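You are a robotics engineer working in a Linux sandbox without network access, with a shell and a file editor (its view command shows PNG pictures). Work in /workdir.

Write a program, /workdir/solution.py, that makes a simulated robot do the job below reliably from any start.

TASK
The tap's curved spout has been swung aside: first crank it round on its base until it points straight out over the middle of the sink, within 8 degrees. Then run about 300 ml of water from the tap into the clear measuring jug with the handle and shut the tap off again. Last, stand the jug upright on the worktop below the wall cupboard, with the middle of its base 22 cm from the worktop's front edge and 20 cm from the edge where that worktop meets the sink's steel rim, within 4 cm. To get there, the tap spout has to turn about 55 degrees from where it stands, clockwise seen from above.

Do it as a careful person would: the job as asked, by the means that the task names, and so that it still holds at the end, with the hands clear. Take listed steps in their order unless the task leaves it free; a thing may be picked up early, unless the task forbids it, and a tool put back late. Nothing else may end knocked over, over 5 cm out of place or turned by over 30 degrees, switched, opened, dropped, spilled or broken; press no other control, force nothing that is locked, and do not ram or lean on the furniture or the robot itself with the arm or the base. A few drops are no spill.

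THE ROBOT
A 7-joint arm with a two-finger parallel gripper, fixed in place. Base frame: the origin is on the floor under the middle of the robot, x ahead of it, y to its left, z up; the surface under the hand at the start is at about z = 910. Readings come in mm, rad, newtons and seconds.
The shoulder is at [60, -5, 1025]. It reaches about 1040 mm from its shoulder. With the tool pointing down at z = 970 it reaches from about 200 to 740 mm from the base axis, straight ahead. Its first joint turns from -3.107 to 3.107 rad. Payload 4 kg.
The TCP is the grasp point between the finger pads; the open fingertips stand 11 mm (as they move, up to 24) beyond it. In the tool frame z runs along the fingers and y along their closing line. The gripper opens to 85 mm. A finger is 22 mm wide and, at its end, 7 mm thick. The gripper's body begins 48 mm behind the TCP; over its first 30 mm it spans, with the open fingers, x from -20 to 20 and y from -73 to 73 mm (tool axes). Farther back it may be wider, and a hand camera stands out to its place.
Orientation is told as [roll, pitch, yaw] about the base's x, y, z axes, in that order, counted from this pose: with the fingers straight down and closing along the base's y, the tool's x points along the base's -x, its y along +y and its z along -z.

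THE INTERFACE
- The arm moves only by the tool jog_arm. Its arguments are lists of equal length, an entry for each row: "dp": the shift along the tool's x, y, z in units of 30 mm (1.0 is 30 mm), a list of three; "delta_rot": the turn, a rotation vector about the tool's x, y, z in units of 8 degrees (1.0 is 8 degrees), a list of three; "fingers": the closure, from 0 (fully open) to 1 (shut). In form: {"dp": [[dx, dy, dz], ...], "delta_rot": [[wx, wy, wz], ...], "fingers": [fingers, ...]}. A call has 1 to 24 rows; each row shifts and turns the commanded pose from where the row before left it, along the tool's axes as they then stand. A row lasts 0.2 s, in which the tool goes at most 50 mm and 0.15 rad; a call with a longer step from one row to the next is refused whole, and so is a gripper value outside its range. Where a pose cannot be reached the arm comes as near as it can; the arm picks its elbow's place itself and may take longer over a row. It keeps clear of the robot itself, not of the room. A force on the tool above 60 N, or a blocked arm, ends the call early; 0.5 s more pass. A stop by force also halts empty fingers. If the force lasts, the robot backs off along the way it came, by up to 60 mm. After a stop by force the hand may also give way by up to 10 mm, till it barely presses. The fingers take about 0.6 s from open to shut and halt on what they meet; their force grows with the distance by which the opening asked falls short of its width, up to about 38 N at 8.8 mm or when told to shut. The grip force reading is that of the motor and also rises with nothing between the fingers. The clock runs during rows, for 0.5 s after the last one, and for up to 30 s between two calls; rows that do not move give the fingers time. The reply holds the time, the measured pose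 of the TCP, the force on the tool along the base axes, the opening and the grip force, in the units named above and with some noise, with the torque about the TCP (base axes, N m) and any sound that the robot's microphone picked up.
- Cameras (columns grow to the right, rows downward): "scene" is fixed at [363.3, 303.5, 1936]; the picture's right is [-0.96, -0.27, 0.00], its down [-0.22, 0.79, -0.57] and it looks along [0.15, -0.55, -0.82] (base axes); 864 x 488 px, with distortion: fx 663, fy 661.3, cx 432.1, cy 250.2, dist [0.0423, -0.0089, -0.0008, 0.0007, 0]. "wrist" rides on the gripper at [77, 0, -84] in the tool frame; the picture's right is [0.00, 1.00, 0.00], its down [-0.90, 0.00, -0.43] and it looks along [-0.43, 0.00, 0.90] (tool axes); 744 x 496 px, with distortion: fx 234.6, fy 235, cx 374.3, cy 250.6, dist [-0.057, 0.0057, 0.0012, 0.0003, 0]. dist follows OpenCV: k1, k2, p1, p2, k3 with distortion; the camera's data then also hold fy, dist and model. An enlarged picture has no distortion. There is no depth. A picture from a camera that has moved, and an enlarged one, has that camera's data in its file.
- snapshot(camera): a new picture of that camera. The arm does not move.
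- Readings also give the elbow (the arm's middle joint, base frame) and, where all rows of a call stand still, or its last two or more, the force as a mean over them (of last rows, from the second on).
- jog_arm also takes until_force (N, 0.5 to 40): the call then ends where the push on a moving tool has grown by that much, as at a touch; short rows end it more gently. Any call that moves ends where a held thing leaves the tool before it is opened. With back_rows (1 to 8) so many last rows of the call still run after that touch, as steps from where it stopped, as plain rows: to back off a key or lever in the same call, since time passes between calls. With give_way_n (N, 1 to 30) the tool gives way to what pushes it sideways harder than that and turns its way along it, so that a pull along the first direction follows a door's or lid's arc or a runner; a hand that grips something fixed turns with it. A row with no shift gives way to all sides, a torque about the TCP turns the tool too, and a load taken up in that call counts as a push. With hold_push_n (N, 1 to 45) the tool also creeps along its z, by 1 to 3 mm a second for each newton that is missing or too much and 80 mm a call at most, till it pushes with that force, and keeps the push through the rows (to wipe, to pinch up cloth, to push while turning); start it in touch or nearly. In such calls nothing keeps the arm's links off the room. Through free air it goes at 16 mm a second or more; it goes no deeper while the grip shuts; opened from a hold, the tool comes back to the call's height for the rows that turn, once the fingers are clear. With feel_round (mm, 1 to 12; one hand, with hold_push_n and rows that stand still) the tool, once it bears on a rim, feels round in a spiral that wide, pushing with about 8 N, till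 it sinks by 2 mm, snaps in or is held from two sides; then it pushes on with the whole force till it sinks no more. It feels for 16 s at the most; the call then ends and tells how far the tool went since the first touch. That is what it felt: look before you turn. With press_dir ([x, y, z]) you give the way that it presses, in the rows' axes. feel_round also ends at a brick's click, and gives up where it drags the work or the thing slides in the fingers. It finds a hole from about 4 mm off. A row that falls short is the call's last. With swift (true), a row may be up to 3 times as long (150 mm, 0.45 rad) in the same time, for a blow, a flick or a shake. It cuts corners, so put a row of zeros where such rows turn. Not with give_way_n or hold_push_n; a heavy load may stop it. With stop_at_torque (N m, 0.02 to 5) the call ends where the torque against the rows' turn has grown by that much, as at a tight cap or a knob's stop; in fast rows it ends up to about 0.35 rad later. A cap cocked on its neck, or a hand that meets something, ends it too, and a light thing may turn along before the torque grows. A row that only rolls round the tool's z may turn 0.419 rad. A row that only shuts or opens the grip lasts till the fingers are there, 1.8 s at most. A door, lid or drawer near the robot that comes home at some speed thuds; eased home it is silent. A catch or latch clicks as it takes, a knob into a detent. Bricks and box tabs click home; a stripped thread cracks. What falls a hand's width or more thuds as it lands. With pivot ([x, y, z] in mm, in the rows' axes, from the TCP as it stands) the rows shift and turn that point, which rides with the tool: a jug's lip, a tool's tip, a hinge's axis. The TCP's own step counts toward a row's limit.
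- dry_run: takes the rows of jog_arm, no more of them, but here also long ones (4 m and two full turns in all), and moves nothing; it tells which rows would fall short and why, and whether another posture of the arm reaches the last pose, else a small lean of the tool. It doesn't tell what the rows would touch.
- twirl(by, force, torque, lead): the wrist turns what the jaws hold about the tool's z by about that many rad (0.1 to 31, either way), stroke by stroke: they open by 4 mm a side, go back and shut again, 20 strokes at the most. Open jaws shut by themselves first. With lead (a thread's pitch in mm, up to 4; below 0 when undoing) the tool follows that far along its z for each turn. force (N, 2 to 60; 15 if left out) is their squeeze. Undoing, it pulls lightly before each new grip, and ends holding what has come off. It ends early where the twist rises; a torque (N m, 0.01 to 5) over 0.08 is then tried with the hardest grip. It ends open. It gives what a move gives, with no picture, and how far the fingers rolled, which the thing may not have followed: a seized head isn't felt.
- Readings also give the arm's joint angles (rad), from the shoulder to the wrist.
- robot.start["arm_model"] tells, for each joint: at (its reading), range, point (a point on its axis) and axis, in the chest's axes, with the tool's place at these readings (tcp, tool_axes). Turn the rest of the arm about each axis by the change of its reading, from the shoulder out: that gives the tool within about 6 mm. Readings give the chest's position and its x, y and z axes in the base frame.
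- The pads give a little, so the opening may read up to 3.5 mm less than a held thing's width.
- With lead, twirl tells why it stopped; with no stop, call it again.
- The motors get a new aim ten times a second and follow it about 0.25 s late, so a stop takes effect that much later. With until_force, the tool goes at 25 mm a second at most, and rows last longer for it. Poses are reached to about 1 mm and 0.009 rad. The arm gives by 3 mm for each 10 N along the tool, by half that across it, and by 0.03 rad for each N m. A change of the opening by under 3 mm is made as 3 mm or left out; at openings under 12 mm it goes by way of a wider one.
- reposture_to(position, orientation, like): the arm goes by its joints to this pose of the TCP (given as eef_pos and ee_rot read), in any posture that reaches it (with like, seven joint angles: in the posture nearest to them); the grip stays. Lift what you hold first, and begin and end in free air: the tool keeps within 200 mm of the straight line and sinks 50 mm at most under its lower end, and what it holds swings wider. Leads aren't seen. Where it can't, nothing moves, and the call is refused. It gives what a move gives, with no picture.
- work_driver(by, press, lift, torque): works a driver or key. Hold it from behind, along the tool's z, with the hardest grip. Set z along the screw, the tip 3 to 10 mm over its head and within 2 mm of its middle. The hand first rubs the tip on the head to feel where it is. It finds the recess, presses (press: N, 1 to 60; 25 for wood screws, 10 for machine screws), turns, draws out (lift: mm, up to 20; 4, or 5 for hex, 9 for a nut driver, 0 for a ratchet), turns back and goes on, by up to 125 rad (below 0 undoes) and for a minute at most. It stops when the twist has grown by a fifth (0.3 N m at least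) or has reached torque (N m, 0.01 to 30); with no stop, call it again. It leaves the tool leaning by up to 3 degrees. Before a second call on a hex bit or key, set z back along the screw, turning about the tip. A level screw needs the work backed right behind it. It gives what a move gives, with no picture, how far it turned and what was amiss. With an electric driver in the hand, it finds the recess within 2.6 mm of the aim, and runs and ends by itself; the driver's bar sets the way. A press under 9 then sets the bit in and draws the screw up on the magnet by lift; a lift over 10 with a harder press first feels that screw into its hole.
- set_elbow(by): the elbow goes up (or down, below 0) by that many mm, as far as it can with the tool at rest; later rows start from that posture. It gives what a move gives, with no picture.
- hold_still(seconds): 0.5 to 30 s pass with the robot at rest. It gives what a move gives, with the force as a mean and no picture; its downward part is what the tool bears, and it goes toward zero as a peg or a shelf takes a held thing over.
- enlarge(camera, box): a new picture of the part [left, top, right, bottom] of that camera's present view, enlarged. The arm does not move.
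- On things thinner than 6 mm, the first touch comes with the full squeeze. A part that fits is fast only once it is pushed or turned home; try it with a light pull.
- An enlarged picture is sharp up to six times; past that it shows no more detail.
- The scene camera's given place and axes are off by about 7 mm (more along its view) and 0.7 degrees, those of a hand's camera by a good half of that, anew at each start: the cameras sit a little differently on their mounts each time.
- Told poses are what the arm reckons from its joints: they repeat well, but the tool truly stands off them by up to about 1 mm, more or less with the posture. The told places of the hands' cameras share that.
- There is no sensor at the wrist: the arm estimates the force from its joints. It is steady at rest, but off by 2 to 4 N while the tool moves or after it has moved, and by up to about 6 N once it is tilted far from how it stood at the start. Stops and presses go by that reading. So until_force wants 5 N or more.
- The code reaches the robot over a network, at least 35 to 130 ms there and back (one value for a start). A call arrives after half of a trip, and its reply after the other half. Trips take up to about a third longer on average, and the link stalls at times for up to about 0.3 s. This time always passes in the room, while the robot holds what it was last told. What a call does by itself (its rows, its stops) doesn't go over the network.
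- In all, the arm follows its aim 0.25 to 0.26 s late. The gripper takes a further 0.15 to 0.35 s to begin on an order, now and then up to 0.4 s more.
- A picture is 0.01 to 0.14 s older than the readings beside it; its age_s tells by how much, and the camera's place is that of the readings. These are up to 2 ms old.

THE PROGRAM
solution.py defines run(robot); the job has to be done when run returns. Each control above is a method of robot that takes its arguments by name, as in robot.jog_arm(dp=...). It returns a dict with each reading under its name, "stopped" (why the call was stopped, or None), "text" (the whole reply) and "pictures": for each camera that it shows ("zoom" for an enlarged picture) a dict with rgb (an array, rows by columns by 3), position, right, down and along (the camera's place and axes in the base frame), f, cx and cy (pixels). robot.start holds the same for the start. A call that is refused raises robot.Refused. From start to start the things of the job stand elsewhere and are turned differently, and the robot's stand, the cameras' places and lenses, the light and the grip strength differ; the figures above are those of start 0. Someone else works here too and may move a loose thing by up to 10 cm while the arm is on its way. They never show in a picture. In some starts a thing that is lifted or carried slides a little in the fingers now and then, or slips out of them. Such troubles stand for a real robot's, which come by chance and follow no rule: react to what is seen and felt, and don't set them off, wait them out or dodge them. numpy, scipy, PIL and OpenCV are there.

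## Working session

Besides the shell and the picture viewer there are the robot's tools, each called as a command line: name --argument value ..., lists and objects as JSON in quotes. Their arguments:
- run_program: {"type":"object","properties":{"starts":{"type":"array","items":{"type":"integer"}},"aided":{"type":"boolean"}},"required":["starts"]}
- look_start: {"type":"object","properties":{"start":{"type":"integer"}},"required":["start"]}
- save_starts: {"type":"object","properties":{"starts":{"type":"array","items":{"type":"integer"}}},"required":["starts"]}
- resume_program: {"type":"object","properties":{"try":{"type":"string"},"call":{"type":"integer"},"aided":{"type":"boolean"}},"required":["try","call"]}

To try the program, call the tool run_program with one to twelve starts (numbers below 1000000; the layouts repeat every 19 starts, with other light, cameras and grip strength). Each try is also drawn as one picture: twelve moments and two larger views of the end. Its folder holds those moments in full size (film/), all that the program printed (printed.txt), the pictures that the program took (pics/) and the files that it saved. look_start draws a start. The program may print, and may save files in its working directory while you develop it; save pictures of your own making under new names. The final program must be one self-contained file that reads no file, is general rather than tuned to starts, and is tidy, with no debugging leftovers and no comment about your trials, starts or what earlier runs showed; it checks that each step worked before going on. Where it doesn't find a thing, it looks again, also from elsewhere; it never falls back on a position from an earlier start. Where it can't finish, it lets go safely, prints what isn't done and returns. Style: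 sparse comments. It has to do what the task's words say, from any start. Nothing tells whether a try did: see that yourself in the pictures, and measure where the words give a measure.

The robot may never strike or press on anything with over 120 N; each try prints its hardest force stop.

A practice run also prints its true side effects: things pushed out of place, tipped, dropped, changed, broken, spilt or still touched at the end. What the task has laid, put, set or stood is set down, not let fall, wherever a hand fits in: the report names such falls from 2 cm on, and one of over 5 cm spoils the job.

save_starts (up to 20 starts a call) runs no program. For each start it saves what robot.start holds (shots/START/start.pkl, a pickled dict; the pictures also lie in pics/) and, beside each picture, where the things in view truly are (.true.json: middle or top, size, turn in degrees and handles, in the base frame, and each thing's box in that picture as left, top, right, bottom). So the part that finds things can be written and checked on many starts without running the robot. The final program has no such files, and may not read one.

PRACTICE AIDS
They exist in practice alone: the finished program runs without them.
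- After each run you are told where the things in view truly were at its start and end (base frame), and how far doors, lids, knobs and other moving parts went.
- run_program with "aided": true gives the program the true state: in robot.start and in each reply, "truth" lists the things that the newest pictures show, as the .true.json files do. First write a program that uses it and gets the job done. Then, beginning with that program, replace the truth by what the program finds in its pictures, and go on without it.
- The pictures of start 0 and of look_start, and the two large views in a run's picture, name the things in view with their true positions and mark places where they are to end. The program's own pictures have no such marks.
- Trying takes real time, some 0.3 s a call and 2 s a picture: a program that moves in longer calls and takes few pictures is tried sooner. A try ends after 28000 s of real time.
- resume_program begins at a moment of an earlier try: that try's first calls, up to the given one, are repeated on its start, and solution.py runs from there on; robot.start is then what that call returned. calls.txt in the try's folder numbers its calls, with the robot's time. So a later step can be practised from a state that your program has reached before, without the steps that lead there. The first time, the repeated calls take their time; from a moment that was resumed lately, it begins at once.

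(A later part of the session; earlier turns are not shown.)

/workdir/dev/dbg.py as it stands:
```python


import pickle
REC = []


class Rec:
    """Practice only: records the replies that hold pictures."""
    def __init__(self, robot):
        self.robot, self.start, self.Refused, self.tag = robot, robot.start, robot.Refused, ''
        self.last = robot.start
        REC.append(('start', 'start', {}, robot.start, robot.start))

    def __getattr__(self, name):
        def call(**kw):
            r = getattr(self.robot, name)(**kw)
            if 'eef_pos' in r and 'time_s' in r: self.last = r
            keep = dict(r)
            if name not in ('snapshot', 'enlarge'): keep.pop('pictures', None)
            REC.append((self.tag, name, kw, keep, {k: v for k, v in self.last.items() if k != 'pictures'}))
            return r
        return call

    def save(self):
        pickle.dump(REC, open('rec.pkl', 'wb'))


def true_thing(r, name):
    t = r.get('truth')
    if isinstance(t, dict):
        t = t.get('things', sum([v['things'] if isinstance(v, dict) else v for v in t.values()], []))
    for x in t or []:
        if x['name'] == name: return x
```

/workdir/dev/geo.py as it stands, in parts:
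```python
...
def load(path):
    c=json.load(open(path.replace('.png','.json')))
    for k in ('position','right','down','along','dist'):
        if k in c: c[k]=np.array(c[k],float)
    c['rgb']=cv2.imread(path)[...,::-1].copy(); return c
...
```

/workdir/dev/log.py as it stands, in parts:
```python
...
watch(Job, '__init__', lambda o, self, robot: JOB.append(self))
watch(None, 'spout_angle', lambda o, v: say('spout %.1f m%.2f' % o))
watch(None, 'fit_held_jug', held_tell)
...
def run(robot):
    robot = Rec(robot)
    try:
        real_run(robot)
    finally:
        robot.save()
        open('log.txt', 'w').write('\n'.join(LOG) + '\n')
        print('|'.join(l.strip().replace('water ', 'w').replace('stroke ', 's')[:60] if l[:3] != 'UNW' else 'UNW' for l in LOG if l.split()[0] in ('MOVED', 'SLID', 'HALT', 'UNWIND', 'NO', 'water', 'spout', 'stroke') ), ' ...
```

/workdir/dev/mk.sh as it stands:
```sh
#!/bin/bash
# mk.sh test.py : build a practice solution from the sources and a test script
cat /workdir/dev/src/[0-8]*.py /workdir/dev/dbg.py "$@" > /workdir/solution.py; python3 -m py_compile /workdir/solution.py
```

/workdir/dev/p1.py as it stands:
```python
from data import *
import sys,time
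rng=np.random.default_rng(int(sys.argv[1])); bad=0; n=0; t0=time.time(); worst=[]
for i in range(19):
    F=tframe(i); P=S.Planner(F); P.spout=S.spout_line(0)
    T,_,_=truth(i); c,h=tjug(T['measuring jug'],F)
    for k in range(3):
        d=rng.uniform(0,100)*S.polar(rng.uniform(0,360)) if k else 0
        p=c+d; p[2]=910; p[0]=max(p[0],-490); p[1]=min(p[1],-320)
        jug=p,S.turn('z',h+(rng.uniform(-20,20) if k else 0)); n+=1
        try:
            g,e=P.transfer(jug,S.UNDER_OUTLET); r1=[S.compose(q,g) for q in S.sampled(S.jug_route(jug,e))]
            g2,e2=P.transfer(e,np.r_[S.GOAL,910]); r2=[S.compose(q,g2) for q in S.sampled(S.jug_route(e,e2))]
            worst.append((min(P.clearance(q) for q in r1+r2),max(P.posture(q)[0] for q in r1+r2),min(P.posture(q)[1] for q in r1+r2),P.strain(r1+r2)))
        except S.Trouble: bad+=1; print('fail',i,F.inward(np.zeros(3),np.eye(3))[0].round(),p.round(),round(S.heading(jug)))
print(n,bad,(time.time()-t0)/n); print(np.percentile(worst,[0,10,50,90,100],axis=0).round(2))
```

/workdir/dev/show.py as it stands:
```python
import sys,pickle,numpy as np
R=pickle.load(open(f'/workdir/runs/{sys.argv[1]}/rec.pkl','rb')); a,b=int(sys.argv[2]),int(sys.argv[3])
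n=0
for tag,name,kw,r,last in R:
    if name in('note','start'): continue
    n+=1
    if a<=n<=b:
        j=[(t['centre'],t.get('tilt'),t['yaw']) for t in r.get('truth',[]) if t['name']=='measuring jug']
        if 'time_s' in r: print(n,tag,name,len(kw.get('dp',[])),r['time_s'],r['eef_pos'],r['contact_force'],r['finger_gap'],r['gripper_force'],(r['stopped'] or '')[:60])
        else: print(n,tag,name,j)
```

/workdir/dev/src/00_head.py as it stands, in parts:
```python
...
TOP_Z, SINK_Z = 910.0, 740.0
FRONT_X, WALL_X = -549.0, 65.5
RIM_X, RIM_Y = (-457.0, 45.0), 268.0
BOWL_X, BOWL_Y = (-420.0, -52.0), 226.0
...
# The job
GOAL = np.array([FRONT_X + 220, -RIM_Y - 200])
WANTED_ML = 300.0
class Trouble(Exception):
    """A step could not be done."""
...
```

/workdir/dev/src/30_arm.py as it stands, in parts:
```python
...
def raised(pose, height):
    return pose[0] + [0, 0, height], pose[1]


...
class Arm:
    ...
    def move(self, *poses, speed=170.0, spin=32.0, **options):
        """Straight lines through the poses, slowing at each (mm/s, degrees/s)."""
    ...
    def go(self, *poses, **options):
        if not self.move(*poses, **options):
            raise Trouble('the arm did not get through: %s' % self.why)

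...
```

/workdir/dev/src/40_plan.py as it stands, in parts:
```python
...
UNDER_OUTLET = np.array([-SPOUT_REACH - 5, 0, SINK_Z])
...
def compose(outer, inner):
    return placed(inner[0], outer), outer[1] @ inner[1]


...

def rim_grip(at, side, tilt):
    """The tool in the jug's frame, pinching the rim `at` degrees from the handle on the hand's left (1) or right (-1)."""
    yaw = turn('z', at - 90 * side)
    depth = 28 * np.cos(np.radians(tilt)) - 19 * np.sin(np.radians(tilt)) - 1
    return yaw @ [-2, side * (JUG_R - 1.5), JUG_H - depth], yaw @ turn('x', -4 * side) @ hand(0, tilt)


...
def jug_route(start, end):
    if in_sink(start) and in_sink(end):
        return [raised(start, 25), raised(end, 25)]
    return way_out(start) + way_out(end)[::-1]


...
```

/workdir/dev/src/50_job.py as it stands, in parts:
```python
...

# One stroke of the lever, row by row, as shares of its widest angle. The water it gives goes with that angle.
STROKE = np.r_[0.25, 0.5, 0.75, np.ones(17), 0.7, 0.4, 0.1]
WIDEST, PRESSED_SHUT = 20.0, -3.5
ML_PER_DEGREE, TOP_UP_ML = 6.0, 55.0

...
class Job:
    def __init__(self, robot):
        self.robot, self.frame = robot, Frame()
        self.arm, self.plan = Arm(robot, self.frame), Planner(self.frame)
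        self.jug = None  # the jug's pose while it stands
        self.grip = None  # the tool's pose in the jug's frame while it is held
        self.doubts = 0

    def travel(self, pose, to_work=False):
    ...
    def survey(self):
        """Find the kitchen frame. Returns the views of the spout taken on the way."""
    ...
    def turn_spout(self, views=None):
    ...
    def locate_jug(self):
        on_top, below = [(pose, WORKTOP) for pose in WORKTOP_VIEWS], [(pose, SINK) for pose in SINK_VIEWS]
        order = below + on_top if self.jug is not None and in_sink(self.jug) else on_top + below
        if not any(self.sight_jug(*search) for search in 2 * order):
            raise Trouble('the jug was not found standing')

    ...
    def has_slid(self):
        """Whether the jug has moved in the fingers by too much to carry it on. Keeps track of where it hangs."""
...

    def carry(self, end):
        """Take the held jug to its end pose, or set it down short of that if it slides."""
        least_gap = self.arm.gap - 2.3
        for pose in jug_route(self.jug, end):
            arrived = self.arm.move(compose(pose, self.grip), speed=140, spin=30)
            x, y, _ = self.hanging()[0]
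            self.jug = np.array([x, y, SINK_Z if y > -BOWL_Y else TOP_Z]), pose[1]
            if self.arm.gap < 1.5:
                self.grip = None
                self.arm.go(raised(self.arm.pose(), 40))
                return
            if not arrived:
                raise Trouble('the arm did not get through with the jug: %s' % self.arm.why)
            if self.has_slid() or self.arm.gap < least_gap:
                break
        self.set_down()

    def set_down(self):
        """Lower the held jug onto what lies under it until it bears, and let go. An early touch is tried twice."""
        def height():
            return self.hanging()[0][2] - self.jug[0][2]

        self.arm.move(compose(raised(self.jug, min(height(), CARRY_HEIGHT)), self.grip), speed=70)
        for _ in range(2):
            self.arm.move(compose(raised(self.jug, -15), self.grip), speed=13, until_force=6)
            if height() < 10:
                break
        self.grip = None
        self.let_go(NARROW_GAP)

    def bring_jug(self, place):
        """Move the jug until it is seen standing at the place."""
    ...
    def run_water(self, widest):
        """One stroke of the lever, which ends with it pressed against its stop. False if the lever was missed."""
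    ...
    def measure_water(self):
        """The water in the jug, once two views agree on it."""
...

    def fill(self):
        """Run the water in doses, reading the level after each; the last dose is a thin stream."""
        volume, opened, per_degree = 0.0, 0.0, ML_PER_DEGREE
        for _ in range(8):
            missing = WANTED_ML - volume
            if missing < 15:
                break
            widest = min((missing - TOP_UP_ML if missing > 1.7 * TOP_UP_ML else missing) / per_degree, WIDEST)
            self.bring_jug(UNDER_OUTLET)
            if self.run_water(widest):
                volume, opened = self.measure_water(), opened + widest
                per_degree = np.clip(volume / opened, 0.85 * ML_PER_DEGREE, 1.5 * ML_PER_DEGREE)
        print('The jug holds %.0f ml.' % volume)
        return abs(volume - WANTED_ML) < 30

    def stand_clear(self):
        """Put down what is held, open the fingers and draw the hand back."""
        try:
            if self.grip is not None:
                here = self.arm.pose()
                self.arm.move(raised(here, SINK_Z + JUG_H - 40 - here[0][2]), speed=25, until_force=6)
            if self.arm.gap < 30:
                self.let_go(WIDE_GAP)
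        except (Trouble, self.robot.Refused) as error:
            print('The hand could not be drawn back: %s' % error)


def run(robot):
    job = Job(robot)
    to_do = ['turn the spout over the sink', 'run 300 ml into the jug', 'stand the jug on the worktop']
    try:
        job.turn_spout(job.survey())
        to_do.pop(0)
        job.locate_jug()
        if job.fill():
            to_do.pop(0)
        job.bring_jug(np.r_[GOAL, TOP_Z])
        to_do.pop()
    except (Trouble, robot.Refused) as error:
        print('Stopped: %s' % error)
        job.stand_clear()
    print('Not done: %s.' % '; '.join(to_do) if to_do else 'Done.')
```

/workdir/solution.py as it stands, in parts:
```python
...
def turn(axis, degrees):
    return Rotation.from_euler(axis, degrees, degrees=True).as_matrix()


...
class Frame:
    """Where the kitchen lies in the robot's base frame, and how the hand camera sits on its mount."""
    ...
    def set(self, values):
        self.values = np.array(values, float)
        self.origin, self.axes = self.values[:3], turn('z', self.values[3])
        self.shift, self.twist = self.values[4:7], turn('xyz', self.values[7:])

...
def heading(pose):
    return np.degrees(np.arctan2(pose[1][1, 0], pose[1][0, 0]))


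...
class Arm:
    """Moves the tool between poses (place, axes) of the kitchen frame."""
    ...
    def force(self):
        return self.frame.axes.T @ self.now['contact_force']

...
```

View /workdir/view/sg.png

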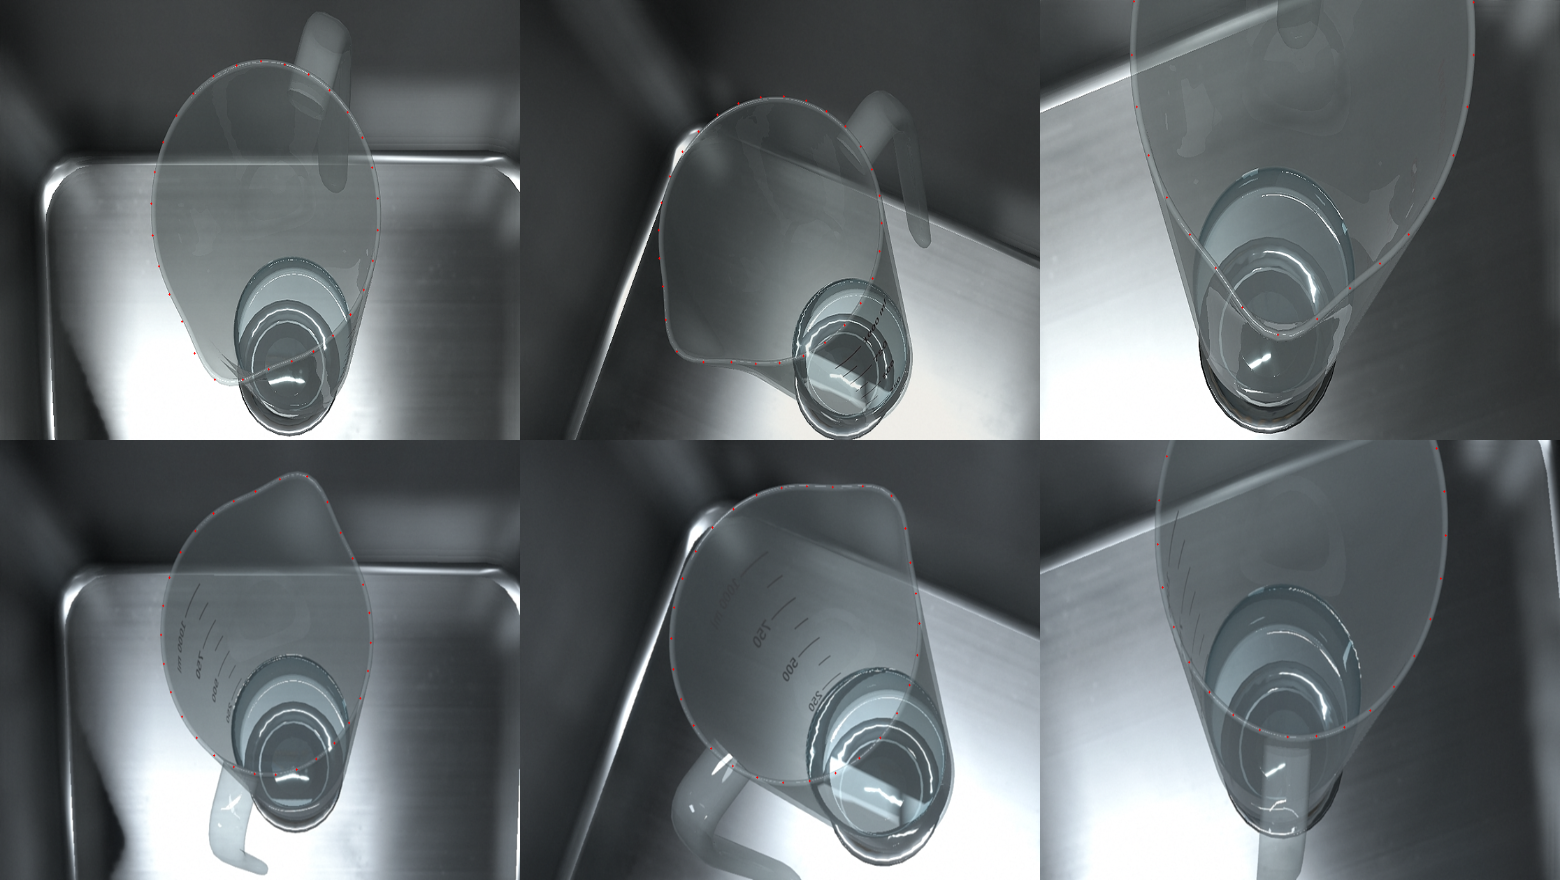

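```bash
cd /workdir/dev && python3 - <<'E'
p='src/50_job.py'; s=open(p).read()
s=s.replace('''# One stroke of the lever, row by row, as shares of its widest angle. The water it gives goes with that angle.
''','''# One stroke of the lever, row by row, as shares of its widest angle. Water runs beyond DEAD_ANGLE.
''')
s=s.replace('''WIDEST, PRESSED_SHUT = 20.0, -3.5
ML_PER_DEGREE, TOP_UP_ML = 6.0, 55.0''','''WIDEST, DEAD_ANGLE, PRESSED_SHUT = 20.0, 3.5, -3.5
ML_PER_DEGREE, TOP_UP_ML = 7.5, 55.0''')
s=s.replace("        self.doubts = 0\n","        self.doubts, self.blocks = 0, 0\n")
a=s.index("    def carry"); b=s.index("    def set_down")
s=s[:a]+'''    def carry(self, end):
        """Take the held jug to its end pose; set it down short of that if it slides or its way is blocked."""
        least_gap = self.arm.gap - 2.3
        for pose in jug_route(self.jug, end):
            before = self.arm.pose()
            arrived = self.arm.move(compose(pose, self.grip), speed=140, spin=30)
            if self.arm.gap < 1.5:
                self.grip = None
                self.arm.go(raised(self.arm.pose(), 40))
                return
            if not arrived:
                self.blocks += 1
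                self.arm.go(before, speed=80)
                break
            self.jug = standing_under(pose)
            if self.has_slid() or self.arm.gap < least_gap:
                break
        self.set_down()
        if self.blocks > 1:
            raise Trouble('the way for the jug is blocked')

'''+s[b:]
a=s.index("    def fill"); b=s.index("    def stand_clear")
s=s[:a]+'''    def fill(self):
        """Run the water in doses, reading the level after each; the last dose is a thin stream."""
        volume, opened, per_degree = 0.0, 0.0, ML_PER_DEGREE
        for _ in range(8):
            missing = WANTED_ML - volume
            if missing < 15:
                break
            dose = missing - TOP_UP_ML if missing > 1.7 * TOP_UP_ML else missing
            degrees = min(dose / per_degree, WIDEST - DEAD_ANGLE)
            self.bring_jug(UNDER_OUTLET)
            if not self.run_water(DEAD_ANGLE + degrees):
                continue
            before, volume = volume, self.measure_water()
            if volume - before < 0.5 * degrees * per_degree - 15:  # the stream missed the jug
                self.turn_spout()
            else:
                opened += degrees
                per_degree = np.clip(volume / opened, 0.85 * ML_PER_DEGREE, 1.5 * ML_PER_DEGREE)
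        print('The jug holds %.0f ml.' % volume)
        return abs(volume - WANTED_ML) < 30

'''+s[b:]
a=s.index("def run(robot)")
s=s[:a]+'''def run(robot):
    job = Job(robot)
    spout, water, jug = 'turn the spout over the sink', 'run 300 ml into the jug', 'stand the jug on the worktop'
    to_do = [spout, water, jug]
    try:
        job.turn_spout(job.survey())
        to_do.remove(spout)
        job.locate_jug()
        if job.fill():
            to_do.remove(water)
        job.bring_jug(GOAL)
        to_do[-1] = 'make sure that the spout has stayed'
        job.turn_spout()
        to_do.pop()
    except (Trouble, robot.Refused) as error:
        print('Stopped: %s' % error)
        job.stand_clear()
    print('Not done: %s.' % '; '.join(to_do) if to_do else 'Done.')
'''
open(p,'w').write(s)
p='src/00_head.py'; s=open(p).read()
s=s.replace("GOAL = np.array([FRONT_X + 220, -RIM_Y - 200])","GOAL = np.array([FRONT_X + 220, -RIM_Y - 200, TOP_Z])")
open(p,'w').write(s)
p='src/40_plan.py'; s=open(p).read()
s=s.replace('''def rim_grip(''','''def standing_under(jug):
    x, y, _ = jug[0]
    return np.array([x, y, SINK_Z if y > -BOWL_Y else TOP_Z]), jug[1]


def rim_grip(''')
open(p,'w').write(s)
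E
sed -i 's/np.r_\[S.GOAL,910\]/S.GOAL/' p1.py
sed -i "s/say('spout %.1f m%.2f' % o)/say('spout %.1f m%.1f' % o)/; s/.replace('stroke ', 's')/.replace('stroke ', 's').replace('spout ', 'a')/" log.py
./mk.sh log.py
```

```text
(no output)
```

run_program --starts '[100,101,102,103,104,105,106,107,108,109,110,111]'

```text
start 100: the program ran to its end; ended at 227 s after 124 calls; force stops 0; side effects: none; picture: runs/019_start100/film.png
truly, at the start (base frame, mm): tap spout middle [783.0, -144.0, 1182.0], turned to 55.0 degrees (shut 0.0, open 60.0); measuring jug middle [534.0, -604.0, 982.0], turned -100.0 degrees
truly, at the end (base frame, mm): tap spout middle [750.0, -81.0, 1182.0], turned to 0.8 degrees (shut 0.0, open 60.0); measuring jug middle [498.0, -566.0, 982.0], turned -90.0 degrees; right sink unit worktop top [588.0, -752.0, 910.0], turned -90.0 degrees; soap pump middle [769.0, -540.0, 1104.0], slid to -0.0 (shut 0.0, open 13.0); soap pump collar middle [778.0, -540.0, 997.0], turned 90.0 degrees; tap lever middle [828.0, -140.0, 982.0], turned to 0.0 degrees (shut 0.0, open 40.0)
truly, parts that move: tap spout turns from 0 (shut) to 60 (open) degrees: 55 at the start, 0.7 to 55 on the way, 0.8 at the end; tap lever turns from 0 (shut) to 40 (open) degrees: -0 at the start, -0 to 0.1 on the way, 0 at the end; soap pump slides from 0 (shut) to 13 (open) mm: -0 at the start, -0 to -0 on the way, -0 at the end
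The jug holds 298 ml.
Done.
a55.0 m2.6|UNW|a1.5 m3.5|MOVED|s20 +0.2|w133|w127|s18 +0.2|w247|w243|s11 +-0.1|w299|w297|a1.5 m3.8 none x0

start 101: the program ran to its end; ended at 228 s after 124 calls; force stops 0; side effects: none; picture: runs/019_start101/film.png
truly, at the start (base frame, mm): tap spout middle [726.0, 452.0, 1182.0], turned to 55.0 degrees (shut 0.0, open 60.0); measuring jug middle [811.0, -19.0, 982.0], turned 31.0 degrees; right sink unit worktop top [1019.0, -116.0, 910.0], turned -45.0 degrees
truly, at the end (base frame, mm): tap spout middle [659.0, 473.0, 1182.0], turned to 1.2 degrees (shut 0.0, open 60.0); measuring jug middle [830.0, -37.0, 982.0], turned -5.0 degrees; right sink unit worktop top [1019.0, -116.0, 910.0], turned -45.0 degrees; soap pump middle [996.0, 162.0, 1104.0], slid to -0.0 (shut 0.0, open 13.0); soap pump collar middle [1003.0, 168.0, 997.0], turned 135.0 degrees; tap lever middle [755.0, 487.0, 982.0], turned to 0.0 degrees (shut 0.0, open 40.0)
truly, parts that move: tap spout turns from 0 (shut) to 60 (open) degrees: 55 at the start, 1.2 to 55.9 on the way, 1.2 at the end; tap lever turns from 0 (shut) to 40 (open) degrees: -0 at the start, -0 to -0 on the way, 0 at the end; soap pump slides from 0 (shut) to 13 (open) mm: -0 at the start, -0 to -0 on the way, -0 at the end
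The jug holds 300 ml.
Done.
a55.0 m2.7|a2.5 m3.8|UNW|MOVED|s20 +0.7|w131|w131|s18 +0.1|w229|w239|s12 +-0.1|w299|w301|a2.5 m3.7 none x0

start 102: the program ran to its end; ended at 219 s after 114 calls; force stops 0; side effects: none; picture: runs/019_start102/film.png
truly, at the start (base frame, mm): tap spout middle [691.0, 417.0, 1182.0], turned to 55.0 degrees (shut 0.0, open 60.0); measuring jug middle [711.0, -142.0, 982.0], turned -98.0 degrees; dish brush middle [83.0, 564.0, 930.0], turned -145.0 degrees
truly, at the end (base frame, mm): tap spout middle [623.0, 438.0, 1182.0], turned to 0.4 degrees (shut 0.0, open 60.0); measuring jug middle [777.0, -84.0, 982.0], turned -78.0 degrees; right sink unit worktop top [983.0, -152.0, 910.0], turned -45.0 degrees; soap pump middle [961.0, 126.0, 1104.0], slid to -0.0 (shut 0.0, open 13.0); soap pump collar middle [967.0, 133.0, 997.0], turned 135.0 degrees; tap lever middle [720.0, 451.0, 982.0], turned to 0.0 degrees (shut 0.0, open 40.0)
truly, parts that move: tap spout turns from 0 (shut) to 60 (open) degrees: 55 at the start, 0.4 to 55 on the way, 0.4 at the end; tap lever turns from 0 (shut) to 40 (open) degrees: -0 at the start, -0 to 0.1 on the way, 0 at the end; soap pump slides from 0 (shut) to 13 (open) mm: -0 at the start, -0 to -0 on the way, -0 at the end
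The jug holds 301 ml.
Done.
a55.0 m2.5|UNW|a1.5 m4.1|s20 +0.6|w124|w122|s20 +0.7|w257|w257|s9 +-0.1|w303|w299|a1.5 m4.0 none x0

start 103: the program ran to its end; ended at 215 s after 114 calls; force stops 0; side effects: none; picture: runs/019_start103/film.png
truly, at the start (base frame, mm): tap spout middle [733.0, -144.0, 1182.0], turned to 55.0 degrees (shut 0.0, open 60.0); measuring jug middle [490.0, -508.0, 982.0], turned 18.0 degrees; right sink unit worktop top [538.0, -752.0, 910.0], turned -90.0 degrees
truly, at the end (base frame, mm): tap spout middle [700.0, -82.0, 1182.0], turned to 1.1 degrees (shut 0.0, open 60.0); measuring jug middle [458.0, -560.0, 982.0], turned -37.0 degrees; right sink unit worktop top [538.0, -752.0, 910.0], turned -90.0 degrees; soap pump middle [719.0, -540.0, 1104.0], slid to -0.0 (shut 0.0, open 13.0); soap pump collar middle [728.0, -540.0, 997.0], turned 90.0 degrees; tap lever middle [778.0, -140.0, 982.0], turned to 0.0 degrees (shut 0.0, open 40.0)
truly, parts that move: tap spout turns from 0 (shut) to 60 (open) degrees: 55 at the start, 1.1 to 55 on the way, 1.1 at the end; tap lever turns from 0 (shut) to 40 (open) degrees: -0 at the start, -0 to 0.1 on the way, 0 at the end; soap pump slides from 0 (shut) to 13 (open) mm: -0 at the start, -0 to -0 on the way, -0 at the end; top sink unit drawer slides from 0 (shut) to 475 (open) mm: 0 at the start, 0 to 0 on the way, 0 at the end
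The jug holds 302 ml.
Done.
a55.0 m2.5|a2.5 m5.2|UNW|s20 +0.2|w122|w125|s20 +0.5|w249|w253|s10 +-0.1|w301|w303|a2.0 m4.2 none x0

start 104: the program ran to its end; ended at 218 s after 114 calls; force stops 0; side effects: none; picture: runs/019_start104/film.png
truly, at the start (base frame, mm): tap spout middle [656.0, 452.0, 1182.0], turned to 55.0 degrees (shut 0.0, open 60.0); measuring jug middle [794.0, 79.0, 982.0], turned 47.0 degrees; right sink unit worktop top [948.0, -116.0, 910.0], turned -45.0 degrees
truly, at the end (base frame, mm): tap spout middle [587.0, 474.0, 1182.0], turned to -0.1 degrees (shut 0.0, open 60.0); measuring jug middle [753.0, -32.0, 982.0], turned 26.0 degrees; right sink unit worktop top [948.0, -116.0, 910.0], turned -45.0 degrees; soap pump middle [926.0, 162.0, 1104.0], slid to -0.0 (shut 0.0, open 13.0); soap pump collar middle [932.0, 168.0, 997.0], turned 135.0 degrees; tap lever middle [684.0, 487.0, 982.0], turned to 0.0 degrees (shut 0.0, open 40.0)
truly, parts that move: tap spout turns from 0 (shut) to 60 (open) degrees: 55 at the start, -0.1 to 55 on the way, -0.1 at the end; tap lever turns from 0 (shut) to 40 (open) degrees: -0 at the start, -0 to 0.1 on the way, 0 at the end; soap pump slides from 0 (shut) to 13 (open) mm: -0 at the start, -0 to -0 on the way, -0 at the end; top sink unit drawer slides from 0 (shut) to 475 (open) mm: 0 at the start, 0 to 0 on the way, 0 at the end
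The jug holds 299 ml.
Done.
a55.0 m3.0|a1.0 m4.2|UNW|s20 +1.2|w131|w143|s17 +0.2|w245|w247|s10 +-0.1|w299|w299|a1.0 m3.6 none x0

start 105: the program ran to its end; ended at 214 s after 114 calls; force stops 0; side effects: none; picture: runs/019_start105/film.png
truly, at the start (base frame, mm): tap spout middle [733.0, -94.0, 1182.0], turned to 55.0 degrees (shut 0.0, open 60.0); measuring jug middle [451.0, -439.0, 982.0], turned 65.0 degrees; right sink unit worktop top [538.0, -702.0, 910.0], turned -90.0 degrees
truly, at the end (base frame, mm): tap spout middle [700.0, -31.0, 1182.0], turned to 0.6 degrees (shut 0.0, open 60.0); measuring jug middle [448.0, -482.0, 982.0], turned 94.0 degrees; right sink unit worktop top [538.0, -702.0, 910.0], turned -90.0 degrees; soap pump middle [719.0, -490.0, 1104.0], slid to -0.0 (shut 0.0, open 13.0); soap pump collar middle [728.0, -490.0, 997.0], turned 90.0 degrees; tap lever middle [778.0, -90.0, 982.0], turned to 0.0 degrees (shut 0.0, open 40.0)
truly, parts that move: tap spout turns from 0 (shut) to 60 (open) degrees: 55 at the start, 0.6 to 55 on the way, 0.6 at the end; tap lever turns from 0 (shut) to 40 (open) degrees: -0 at the start, -0 to 0.2 on the way, 0 at the end; soap pump slides from 0 (shut) to 13 (open) mm: -0 at the start, -0 to -0 on the way, -0 at the end
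The jug holds 301 ml.
Done.
a54.5 m2.4|a1.0 m3.8|UNW|s20 +0.5|w139|w135|s17 +0.6|w255|w249|s9 +-0.1|w303|w299|a2.0 m3.8 none x0

start 106: the program ran to its end; ended at 222 s after 114 calls; force stops 0; side effects: none; picture: runs/019_start106/film.png
truly, at the start (base frame, mm): tap spout middle [733.0, -94.0, 1182.0], turned to 55.0 degrees (shut 0.0, open 60.0); measuring jug middle [564.0, -449.0, 982.0], turned -169.0 degrees; right sink unit worktop top [538.0, -702.0, 910.0], turned -90.0 degrees
truly, at the end (base frame, mm): tap spout middle [700.0, -28.0, 1182.0], turned to -0.9 degrees (shut 0.0, open 60.0); measuring jug middle [435.0, -497.0, 982.0], turned 171.0 degrees; right sink unit worktop top [538.0, -702.0, 910.0], turned -90.0 degrees; soap pump middle [719.0, -490.0, 1104.0], slid to -0.0 (shut 0.0, open 13.0); soap pump collar middle [728.0, -490.0, 997.0], turned 90.0 degrees; tap lever middle [778.0, -89.0, 982.0], turned to 0.0 degrees (shut 0.0, open 40.0)
truly, parts that move: tap spout turns from 0 (shut) to 60 (open) degrees: 55 at the start, -1 to 55 on the way, -0.9 at the end; tap lever turns from 0 (shut) to 40 (open) degrees: -0 at the start, -0 to 0.1 on the way, 0 at the end; soap pump slides from 0 (shut) to 13 (open) mm: -0 at the start, -0 to -0 on the way, -0 at the end
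The jug holds 302 ml.
Done.
a54.5 m2.8|a-0.5 m3.6|UNW|s20 +0.4|w131|w127|s18 +0.7|w249|w249|s10 +-0.0|w303|w301|a0.5 m3.5 none x0

start 107: the program ran to its end; ended at 223 s after 124 calls; force stops 0; side effects: none; picture: runs/019_start107/film.png
truly, at the start (base frame, mm): tap spout middle [733.0, -144.0, 1182.0], turned to 55.0 degrees (shut 0.0, open 60.0); measuring jug middle [504.0, -592.0, 982.0], turned -49.0 degrees; right sink unit worktop top [538.0, -752.0, 910.0], turned -90.0 degrees
truly, at the end (base frame, mm): tap spout middle [700.0, -80.0, 1182.0], turned to 0.3 degrees (shut 0.0, open 60.0); measuring jug middle [457.0, -562.0, 982.0], turned -50.0 degrees; right sink unit worktop top [538.0, -752.0, 910.0], turned -90.0 degrees; soap pump middle [719.0, -540.0, 1104.0], slid to -0.0 (shut 0.0, open 13.0); soap pump collar middle [728.0, -540.0, 997.0], turned 90.0 degrees; tap lever middle [778.0, -139.0, 982.0], turned to 0.0 degrees (shut 0.0, open 40.0)
truly, parts that move: tap spout turns from 0 (shut) to 60 (open) degrees: 55 at the start, 0.3 to 55 on the way, 0.3 at the end; tap lever turns from 0 (shut) to 40 (open) degrees: -0 at the start, -0 to 0.1 on the way, 0 at the end; soap pump slides from 0 (shut) to 13 (open) mm: -0 at the start, -0 to -0 on the way, -0 at the end; top sink unit drawer slides from 0 (shut) to 475 (open) mm: 0 at the start, 0 to 0 on the way, 0 at the end
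The jug holds 300 ml.
Done.
a55.0 m2.4|a1.5 m4.1|UNW|MOVED|s20 +0.4|w129|w135|s18 +0.3|w245|w251|s10 +-0.1|w297|w303|a1.5 m3.0 none x0

start 108: the program ran to its end; ended at 232 s after 127 calls; force stops 0; side effects: none; picture: runs/019_start108/film.png
truly, at the start (base frame, mm): tap spout middle [691.0, 488.0, 1182.0], turned to 55.0 degrees (shut 0.0, open 60.0); measuring jug middle [765.0, 66.0, 982.0], turned -174.0 degrees; right sink unit worktop top [983.0, -81.0, 910.0], turned -45.0 degrees
truly, at the end (base frame, mm): tap spout middle [622.0, 509.0, 1182.0], turned to -0.3 degrees (shut 0.0, open 60.0); measuring jug middle [765.0, 0.0, 982.0], turned -170.0 degrees; right sink unit worktop top [983.0, -81.0, 910.0], turned -45.0 degrees; soap pump middle [961.0, 197.0, 1104.0], slid to -0.0 (shut 0.0, open 13.0); tap lever middle [720.0, 522.0, 982.0], turned to 0.0 degrees (shut 0.0, open 40.0); soap pump collar middle [967.0, 204.0, 997.0], turned 135.0 degrees
truly, parts that move: tap spout turns from 0 (shut) to 60 (open) degrees: 55 at the start, -0.3 to 55 on the way, -0.3 at the end; tap lever turns from 0 (shut) to 40 (open) degrees: -0 at the start, -0 to 0.3 on the way, 0 at the end; soap pump slides from 0 (shut) to 13 (open) mm: -0 at the start, -0 to -0 on the way, -0 at the end; top sink unit drawer slides from 0 (shut) to 475 (open) mm: 0 at the start, 0 to 0 on the way, 0 at the end; second sink unit drawer slides from 0 (shut) to 475 (open) mm: 0 at the start, 0 to 0 on the way, 0 at the end
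The jug holds 303 ml.
Done.
a54.5 m3.1|a1.0 m3.9|UNW|MOVED|s20 +-0.0|w135|w135|s17 +-0.0|w245|w243|s10 +-0.1|w303|w303|a0.5 m4.0 none x1

start 109: the program ran to its end; ended at 222 s after 119 calls; force stops 0; side effects: none; picture: runs/019_start109/film.png
truly, at the start (base frame, mm): tap spout middle [733.0, -144.0, 1182.0], turned to 55.0 degrees (shut 0.0, open 60.0); measuring jug middle [309.0, -493.0, 982.0], turned 43.0 degrees; right sink unit worktop top [538.0, -752.0, 910.0], turned -90.0 degrees
truly, at the end (base frame, mm): tap spout middle [700.0, -79.0, 1182.0], turned to -0.5 degrees (shut 0.0, open 60.0); measuring jug middle [446.0, -533.0, 982.0], turned 81.0 degrees; right sink unit worktop top [538.0, -752.0, 910.0], turned -90.0 degrees; soap pump middle [719.0, -540.0, 1104.0], slid to -0.0 (shut 0.0, open 13.0); soap pump collar middle [728.0, -540.0, 997.0], turned 90.0 degrees; tap lever middle [778.0, -139.0, 982.0], turned to 0.0 degrees (shut 0.0, open 40.0)
truly, parts that move: tap spout turns from 0 (shut) to 60 (open) degrees: 55 at the start, -0.5 to 55 on the way, -0.5 at the end; tap lever turns from 0 (shut) to 40 (open) degrees: -0 at the start, -0 to 0.2 on the way, 0 at the end; soap pump slides from 0 (shut) to 13 (open) mm: -0 at the start, -0 to -0 on the way, -0 at the end
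The jug holds 302 ml.
Done.
a54.5 m2.7|a0.5 m3.4|UNW|s20 +0.8|w133|w122|s19 +0.1|w253|w257|s9 +-0.2|w301|w303|a0.5 m3.2 none x2

start 110: the program ran to its end; ended at 241 s after 130 calls; force stops 0; side effects: none; picture: runs/019_start110/film.png
truly, at the start (base frame, mm): tap spout middle [656.0, 452.0, 1182.0], turned to 55.0 degrees (shut 0.0, open 60.0); measuring jug middle [631.0, 31.0, 982.0], turned 35.0 degrees; right sink unit worktop top [948.0, -116.0, 910.0], turned -45.0 degrees
truly, at the end (base frame, mm): tap spout middle [588.0, 473.0, 1182.0], turned to 1.0 degrees (shut 0.0, open 60.0); measuring jug middle [745.0, -49.0, 982.0], turned -59.0 degrees; right sink unit worktop top [948.0, -116.0, 910.0], turned -45.0 degrees; soap pump middle [926.0, 162.0, 1104.0], slid to -0.0 (shut 0.0, open 13.0); soap pump collar middle [932.0, 168.0, 997.0], turned 135.0 degrees; tap lever middle [684.0, 487.0, 982.0], turned to 0.0 degrees (shut 0.0, open 40.0)
truly, parts that move: tap spout turns from 0 (shut) to 60 (open) degrees: 55 at the start, 1 to 55 on the way, 1 at the end; tap lever turns from 0 (shut) to 40 (open) degrees: -0 at the start, -0 to 0.1 on the way, 0 at the end; soap pump slides from 0 (shut) to 13 (open) mm: -0 at the start, -0 to -0 on the way, -0 at the end; top sink unit drawer slides from 0 (shut) to 475 (open) mm: 0 at the start, 0 to 0 on the way, 0 at the end
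The jug holds 297 ml.
Done.
a55.0 m3.4|a2.0 m4.5|UNW|s20 +0.9|w147|w143|s15 +-0.0|w233|w231|s12 +-0.0|w299|w295|SLID|a2.0 m4.0 none x0

start 111: the program ran to its end; ended at 233 s after 124 calls; force stops 0; side effects: none; picture: runs/019_start111/film.png
truly, at the start (base frame, mm): tap spout middle [691.0, 488.0, 1182.0], turned to 55.0 degrees (shut 0.0, open 60.0); measuring jug middle [775.0, 5.0, 982.0], turned 33.0 degrees; right sink unit worktop top [983.0, -81.0, 910.0], turned -45.0 degrees
truly, at the end (base frame, mm): tap spout middle [624.0, 508.0, 1182.0], turned to 1.4 degrees (shut 0.0, open 60.0); measuring jug middle [794.0, 5.0, 982.0], turned 28.0 degrees; right sink unit worktop top [983.0, -81.0, 910.0], turned -45.0 degrees; soap pump middle [961.0, 197.0, 1104.0], slid to -0.0 (shut 0.0, open 13.0); soap pump collar middle [967.0, 204.0, 997.0], turned 135.0 degrees; tap lever middle [720.0, 522.0, 982.0], turned to 0.0 degrees (shut 0.0, open 40.0)
truly, parts that move: tap spout turns from 0 (shut) to 60 (open) degrees: 55 at the start, 1.2 to 55 on the way, 1.4 at the end; tap lever turns from 0 (shut) to 40 (open) degrees: -0 at the start, -0 to 0.1 on the way, 0 at the end; soap pump slides from 0 (shut) to 13 (open) mm: -0 at the start, -0 to -0 on the way, -0 at the end; top sink unit drawer slides from 0 (shut) to 475 (open) mm: 0 at the start, 0 to 0 on the way, 0 at the end; second sink unit drawer slides from 0 (shut) to 475 (open) mm: 0 at the start, 0 to 0 on the way, 0 at the end
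The jug holds 300 ml.
Done.
a55.0 m2.5|a2.5 m3.4|UNW|MOVED|s20 +0.5|w127|w133|s18 +0.1|w243|w245|s11 +-0.1|w299|w301|a2.5 m2.8 none x0
```

```bash
cd /workdir && python3 dev/show.py 019_start103 96 114 | cut -c1-110; grep '^pick' runs/019_start103/log.txt; cd dev; cp ../solution.py keep_solution.py; python3 - <<'E'
import pickle
R=pickle.load(open('/workdir/runs/019_start103/rec.pkl','rb'))
fv=[e[3]['frame'] for e in R if e[1]=='note' and 'frame' in e[3]][0].tolist()
open('pour.py','w').write('''

def run(robot):
    F = Frame(); F.set(%r)
    arm = Arm(robot, F); arm.closure = 1
    p, R = arm.pose(); print(p.round(), heading((p, R)))
    p = np.array([-330, -470, 1130.])
    print(arm.move((p, R), speed=60))
    for a in (30, 60, 70, 80, 90, 100, 110):
        ok = arm.move((p, turn('x', -a) @ R), spin=8)
        print(a, ok, arm.gap, arm.force.round(1))
        if not ok: break
    robot.hold_still(seconds=8)
''' % fv)
E
./mk.sh pour.py
```

```text
96  jog_arm 2 187.7 [604.2, -131.6, 892.8] [0.7, -0.3, -5.3] 5.2 22.0 
97  snapshot []
98  jog_arm 5 189.6 [517.7, -131.1, 906.8] [1.2, -1.2, -5.2] 5.2 21.2 
99  snapshot []
100  jog_arm 8 192.3 [516.3, -131.8, 1079.0] [-0.3, -1.4, -5.6] 5.2 21.7 
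101  snapshot []
102  jog_arm 18 197.2 [391.1, -560.4, 1077.3] [1.8, -1.2, -4.2] 5.2 21.5 
103  snapshot []
104  jog_arm 2 198.6 [390.6, -560.6, 1076.1] [1.1, -1.3, -4.6] 5.2 20.9 
105  jog_arm 23 202.7 [389.9, -560.3, 1042.8] [0.1, -1.1, -2.6] 5.2 20.9 stopped in row 17: the force on the t
106  jog_arm 1 204.0 [389.9, -560.3, 1042.9] [0.1, -0.8, -0.7] 38.0 0.0 
107  jog_arm 7 206.0 [376.8, -527.6, 1114.9] [1.1, -0.8, -1.2] 38.0 0.1 
108  jog_arm 8 208.3 [357.2, -328.1, 1198.6] [0.5, -1.7, -0.7] 38.0 0.0 
109  snapshot []
110  enlarge []
111  jog_arm 10 212.0 [427.3, -48.9, 1228.1] [-0.1, -2.2, -0.5] 38.0 0.0 
112  snapshot []
113  jog_arm 8 214.4 [456.6, -269.1, 1229.3] [0.5, -1.2, -1.0] 38.0 0.1 
114  snapshot []
pick True at -127 tilt 30 gap 5.6 F 21.5
pick True at -137 tilt 25 gap 5.2 F 21.6
```

```bash
cd /workdir/dev && sed -i "s/turn('x', -a) @ R/Rotation.from_rotvec(a * polar(heading((p, R))), degrees=True).as_matrix() @ R/; s/-330, -470, 1130\./-380, -470, 1090./" pour.py && ./mk.sh pour.py
```

```text
(no output)
```

resume_program --try "019_start103" --call 102 --aided true

```text
start 103: the program ran to its end; ended at 227 s after 9 calls; force stops 0; side effects: jug tipped; spilled 306 ml or g; jug is still touched; something was spilt; picture: runs/020_start103/film.png
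truly, at the start (base frame, mm): tap spout middle [733.0, -144.0, 1182.0], turned to 55.0 degrees (shut 0.0, open 60.0); measuring jug middle [490.0, -508.0, 982.0], turned 18.0 degrees; right sink unit worktop top [538.0, -752.0, 910.0], turned -90.0 degrees
truly, at the end (base frame, mm): tap spout middle [700.0, -82.0, 1182.0], turned to 1.1 degrees (shut 0.0, open 60.0); measuring jug middle [430.0, -556.0, 1175.0], turned -96.0 degrees; right sink unit worktop top [538.0, -752.0, 910.0], turned -90.0 degrees; teaspoon middle [348.0, -750.0, 917.0], turned -175.0 degrees; soap pump middle [719.0, -540.0, 1104.0], slid to -0.0 (shut 0.0, open 13.0); soap pump collar middle [728.0, -540.0, 997.0], turned 90.0 degrees; soap pump bottle middle [728.0, -540.0, 991.0], turned 90.0 degrees; tumbler middle [463.0, -880.0, 956.0], turned 90.0 degrees; top sink unit drawer middle [475.0, -809.0, 787.0], slid to 0.0 (shut 0.0, open 475.0)
truly, parts that move: tap spout turns from 0 (shut) to 60 (open) degrees: 55 at the start, 1.1 to 55 on the way, 1.1 at the end; tap lever turns from 0 (shut) to 40 (open) degrees: -0 at the start, -0 to 0.1 on the way, 0 at the end; soap pump slides from 0 (shut) to 13 (open) mm: -0 at the start, -0 to -0 on the way, -0 at the end; top sink unit drawer slides from 0 (shut) to 475 (open) mm: 0 at the start, 0 to 0 on the way, 0 at the end
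[-385. -481. 1077.] -77.31577147453099
True
30 True 5.2 [ 0.1 -0.5 -4.8]
60 True 5.2 [ 0.1 -2.  -4.9]
70 True 5.2 [ 0.2 -1.5 -4.2]
80 True 5.2 [-1.  -2.6 -3.4]
90 True 5.2 [-1.  -2.2 -1.6]
100 True 5.2 [-2.  -3.5 -1.8]
110 True 5.2 [-2.4 -2.1 -2.1]
```

```bash
cd /workdir/dev && ./mk.sh log.py && cmp keep_solution.py ../solution.py && rm keep_solution.py
```

```text
(no output)
```

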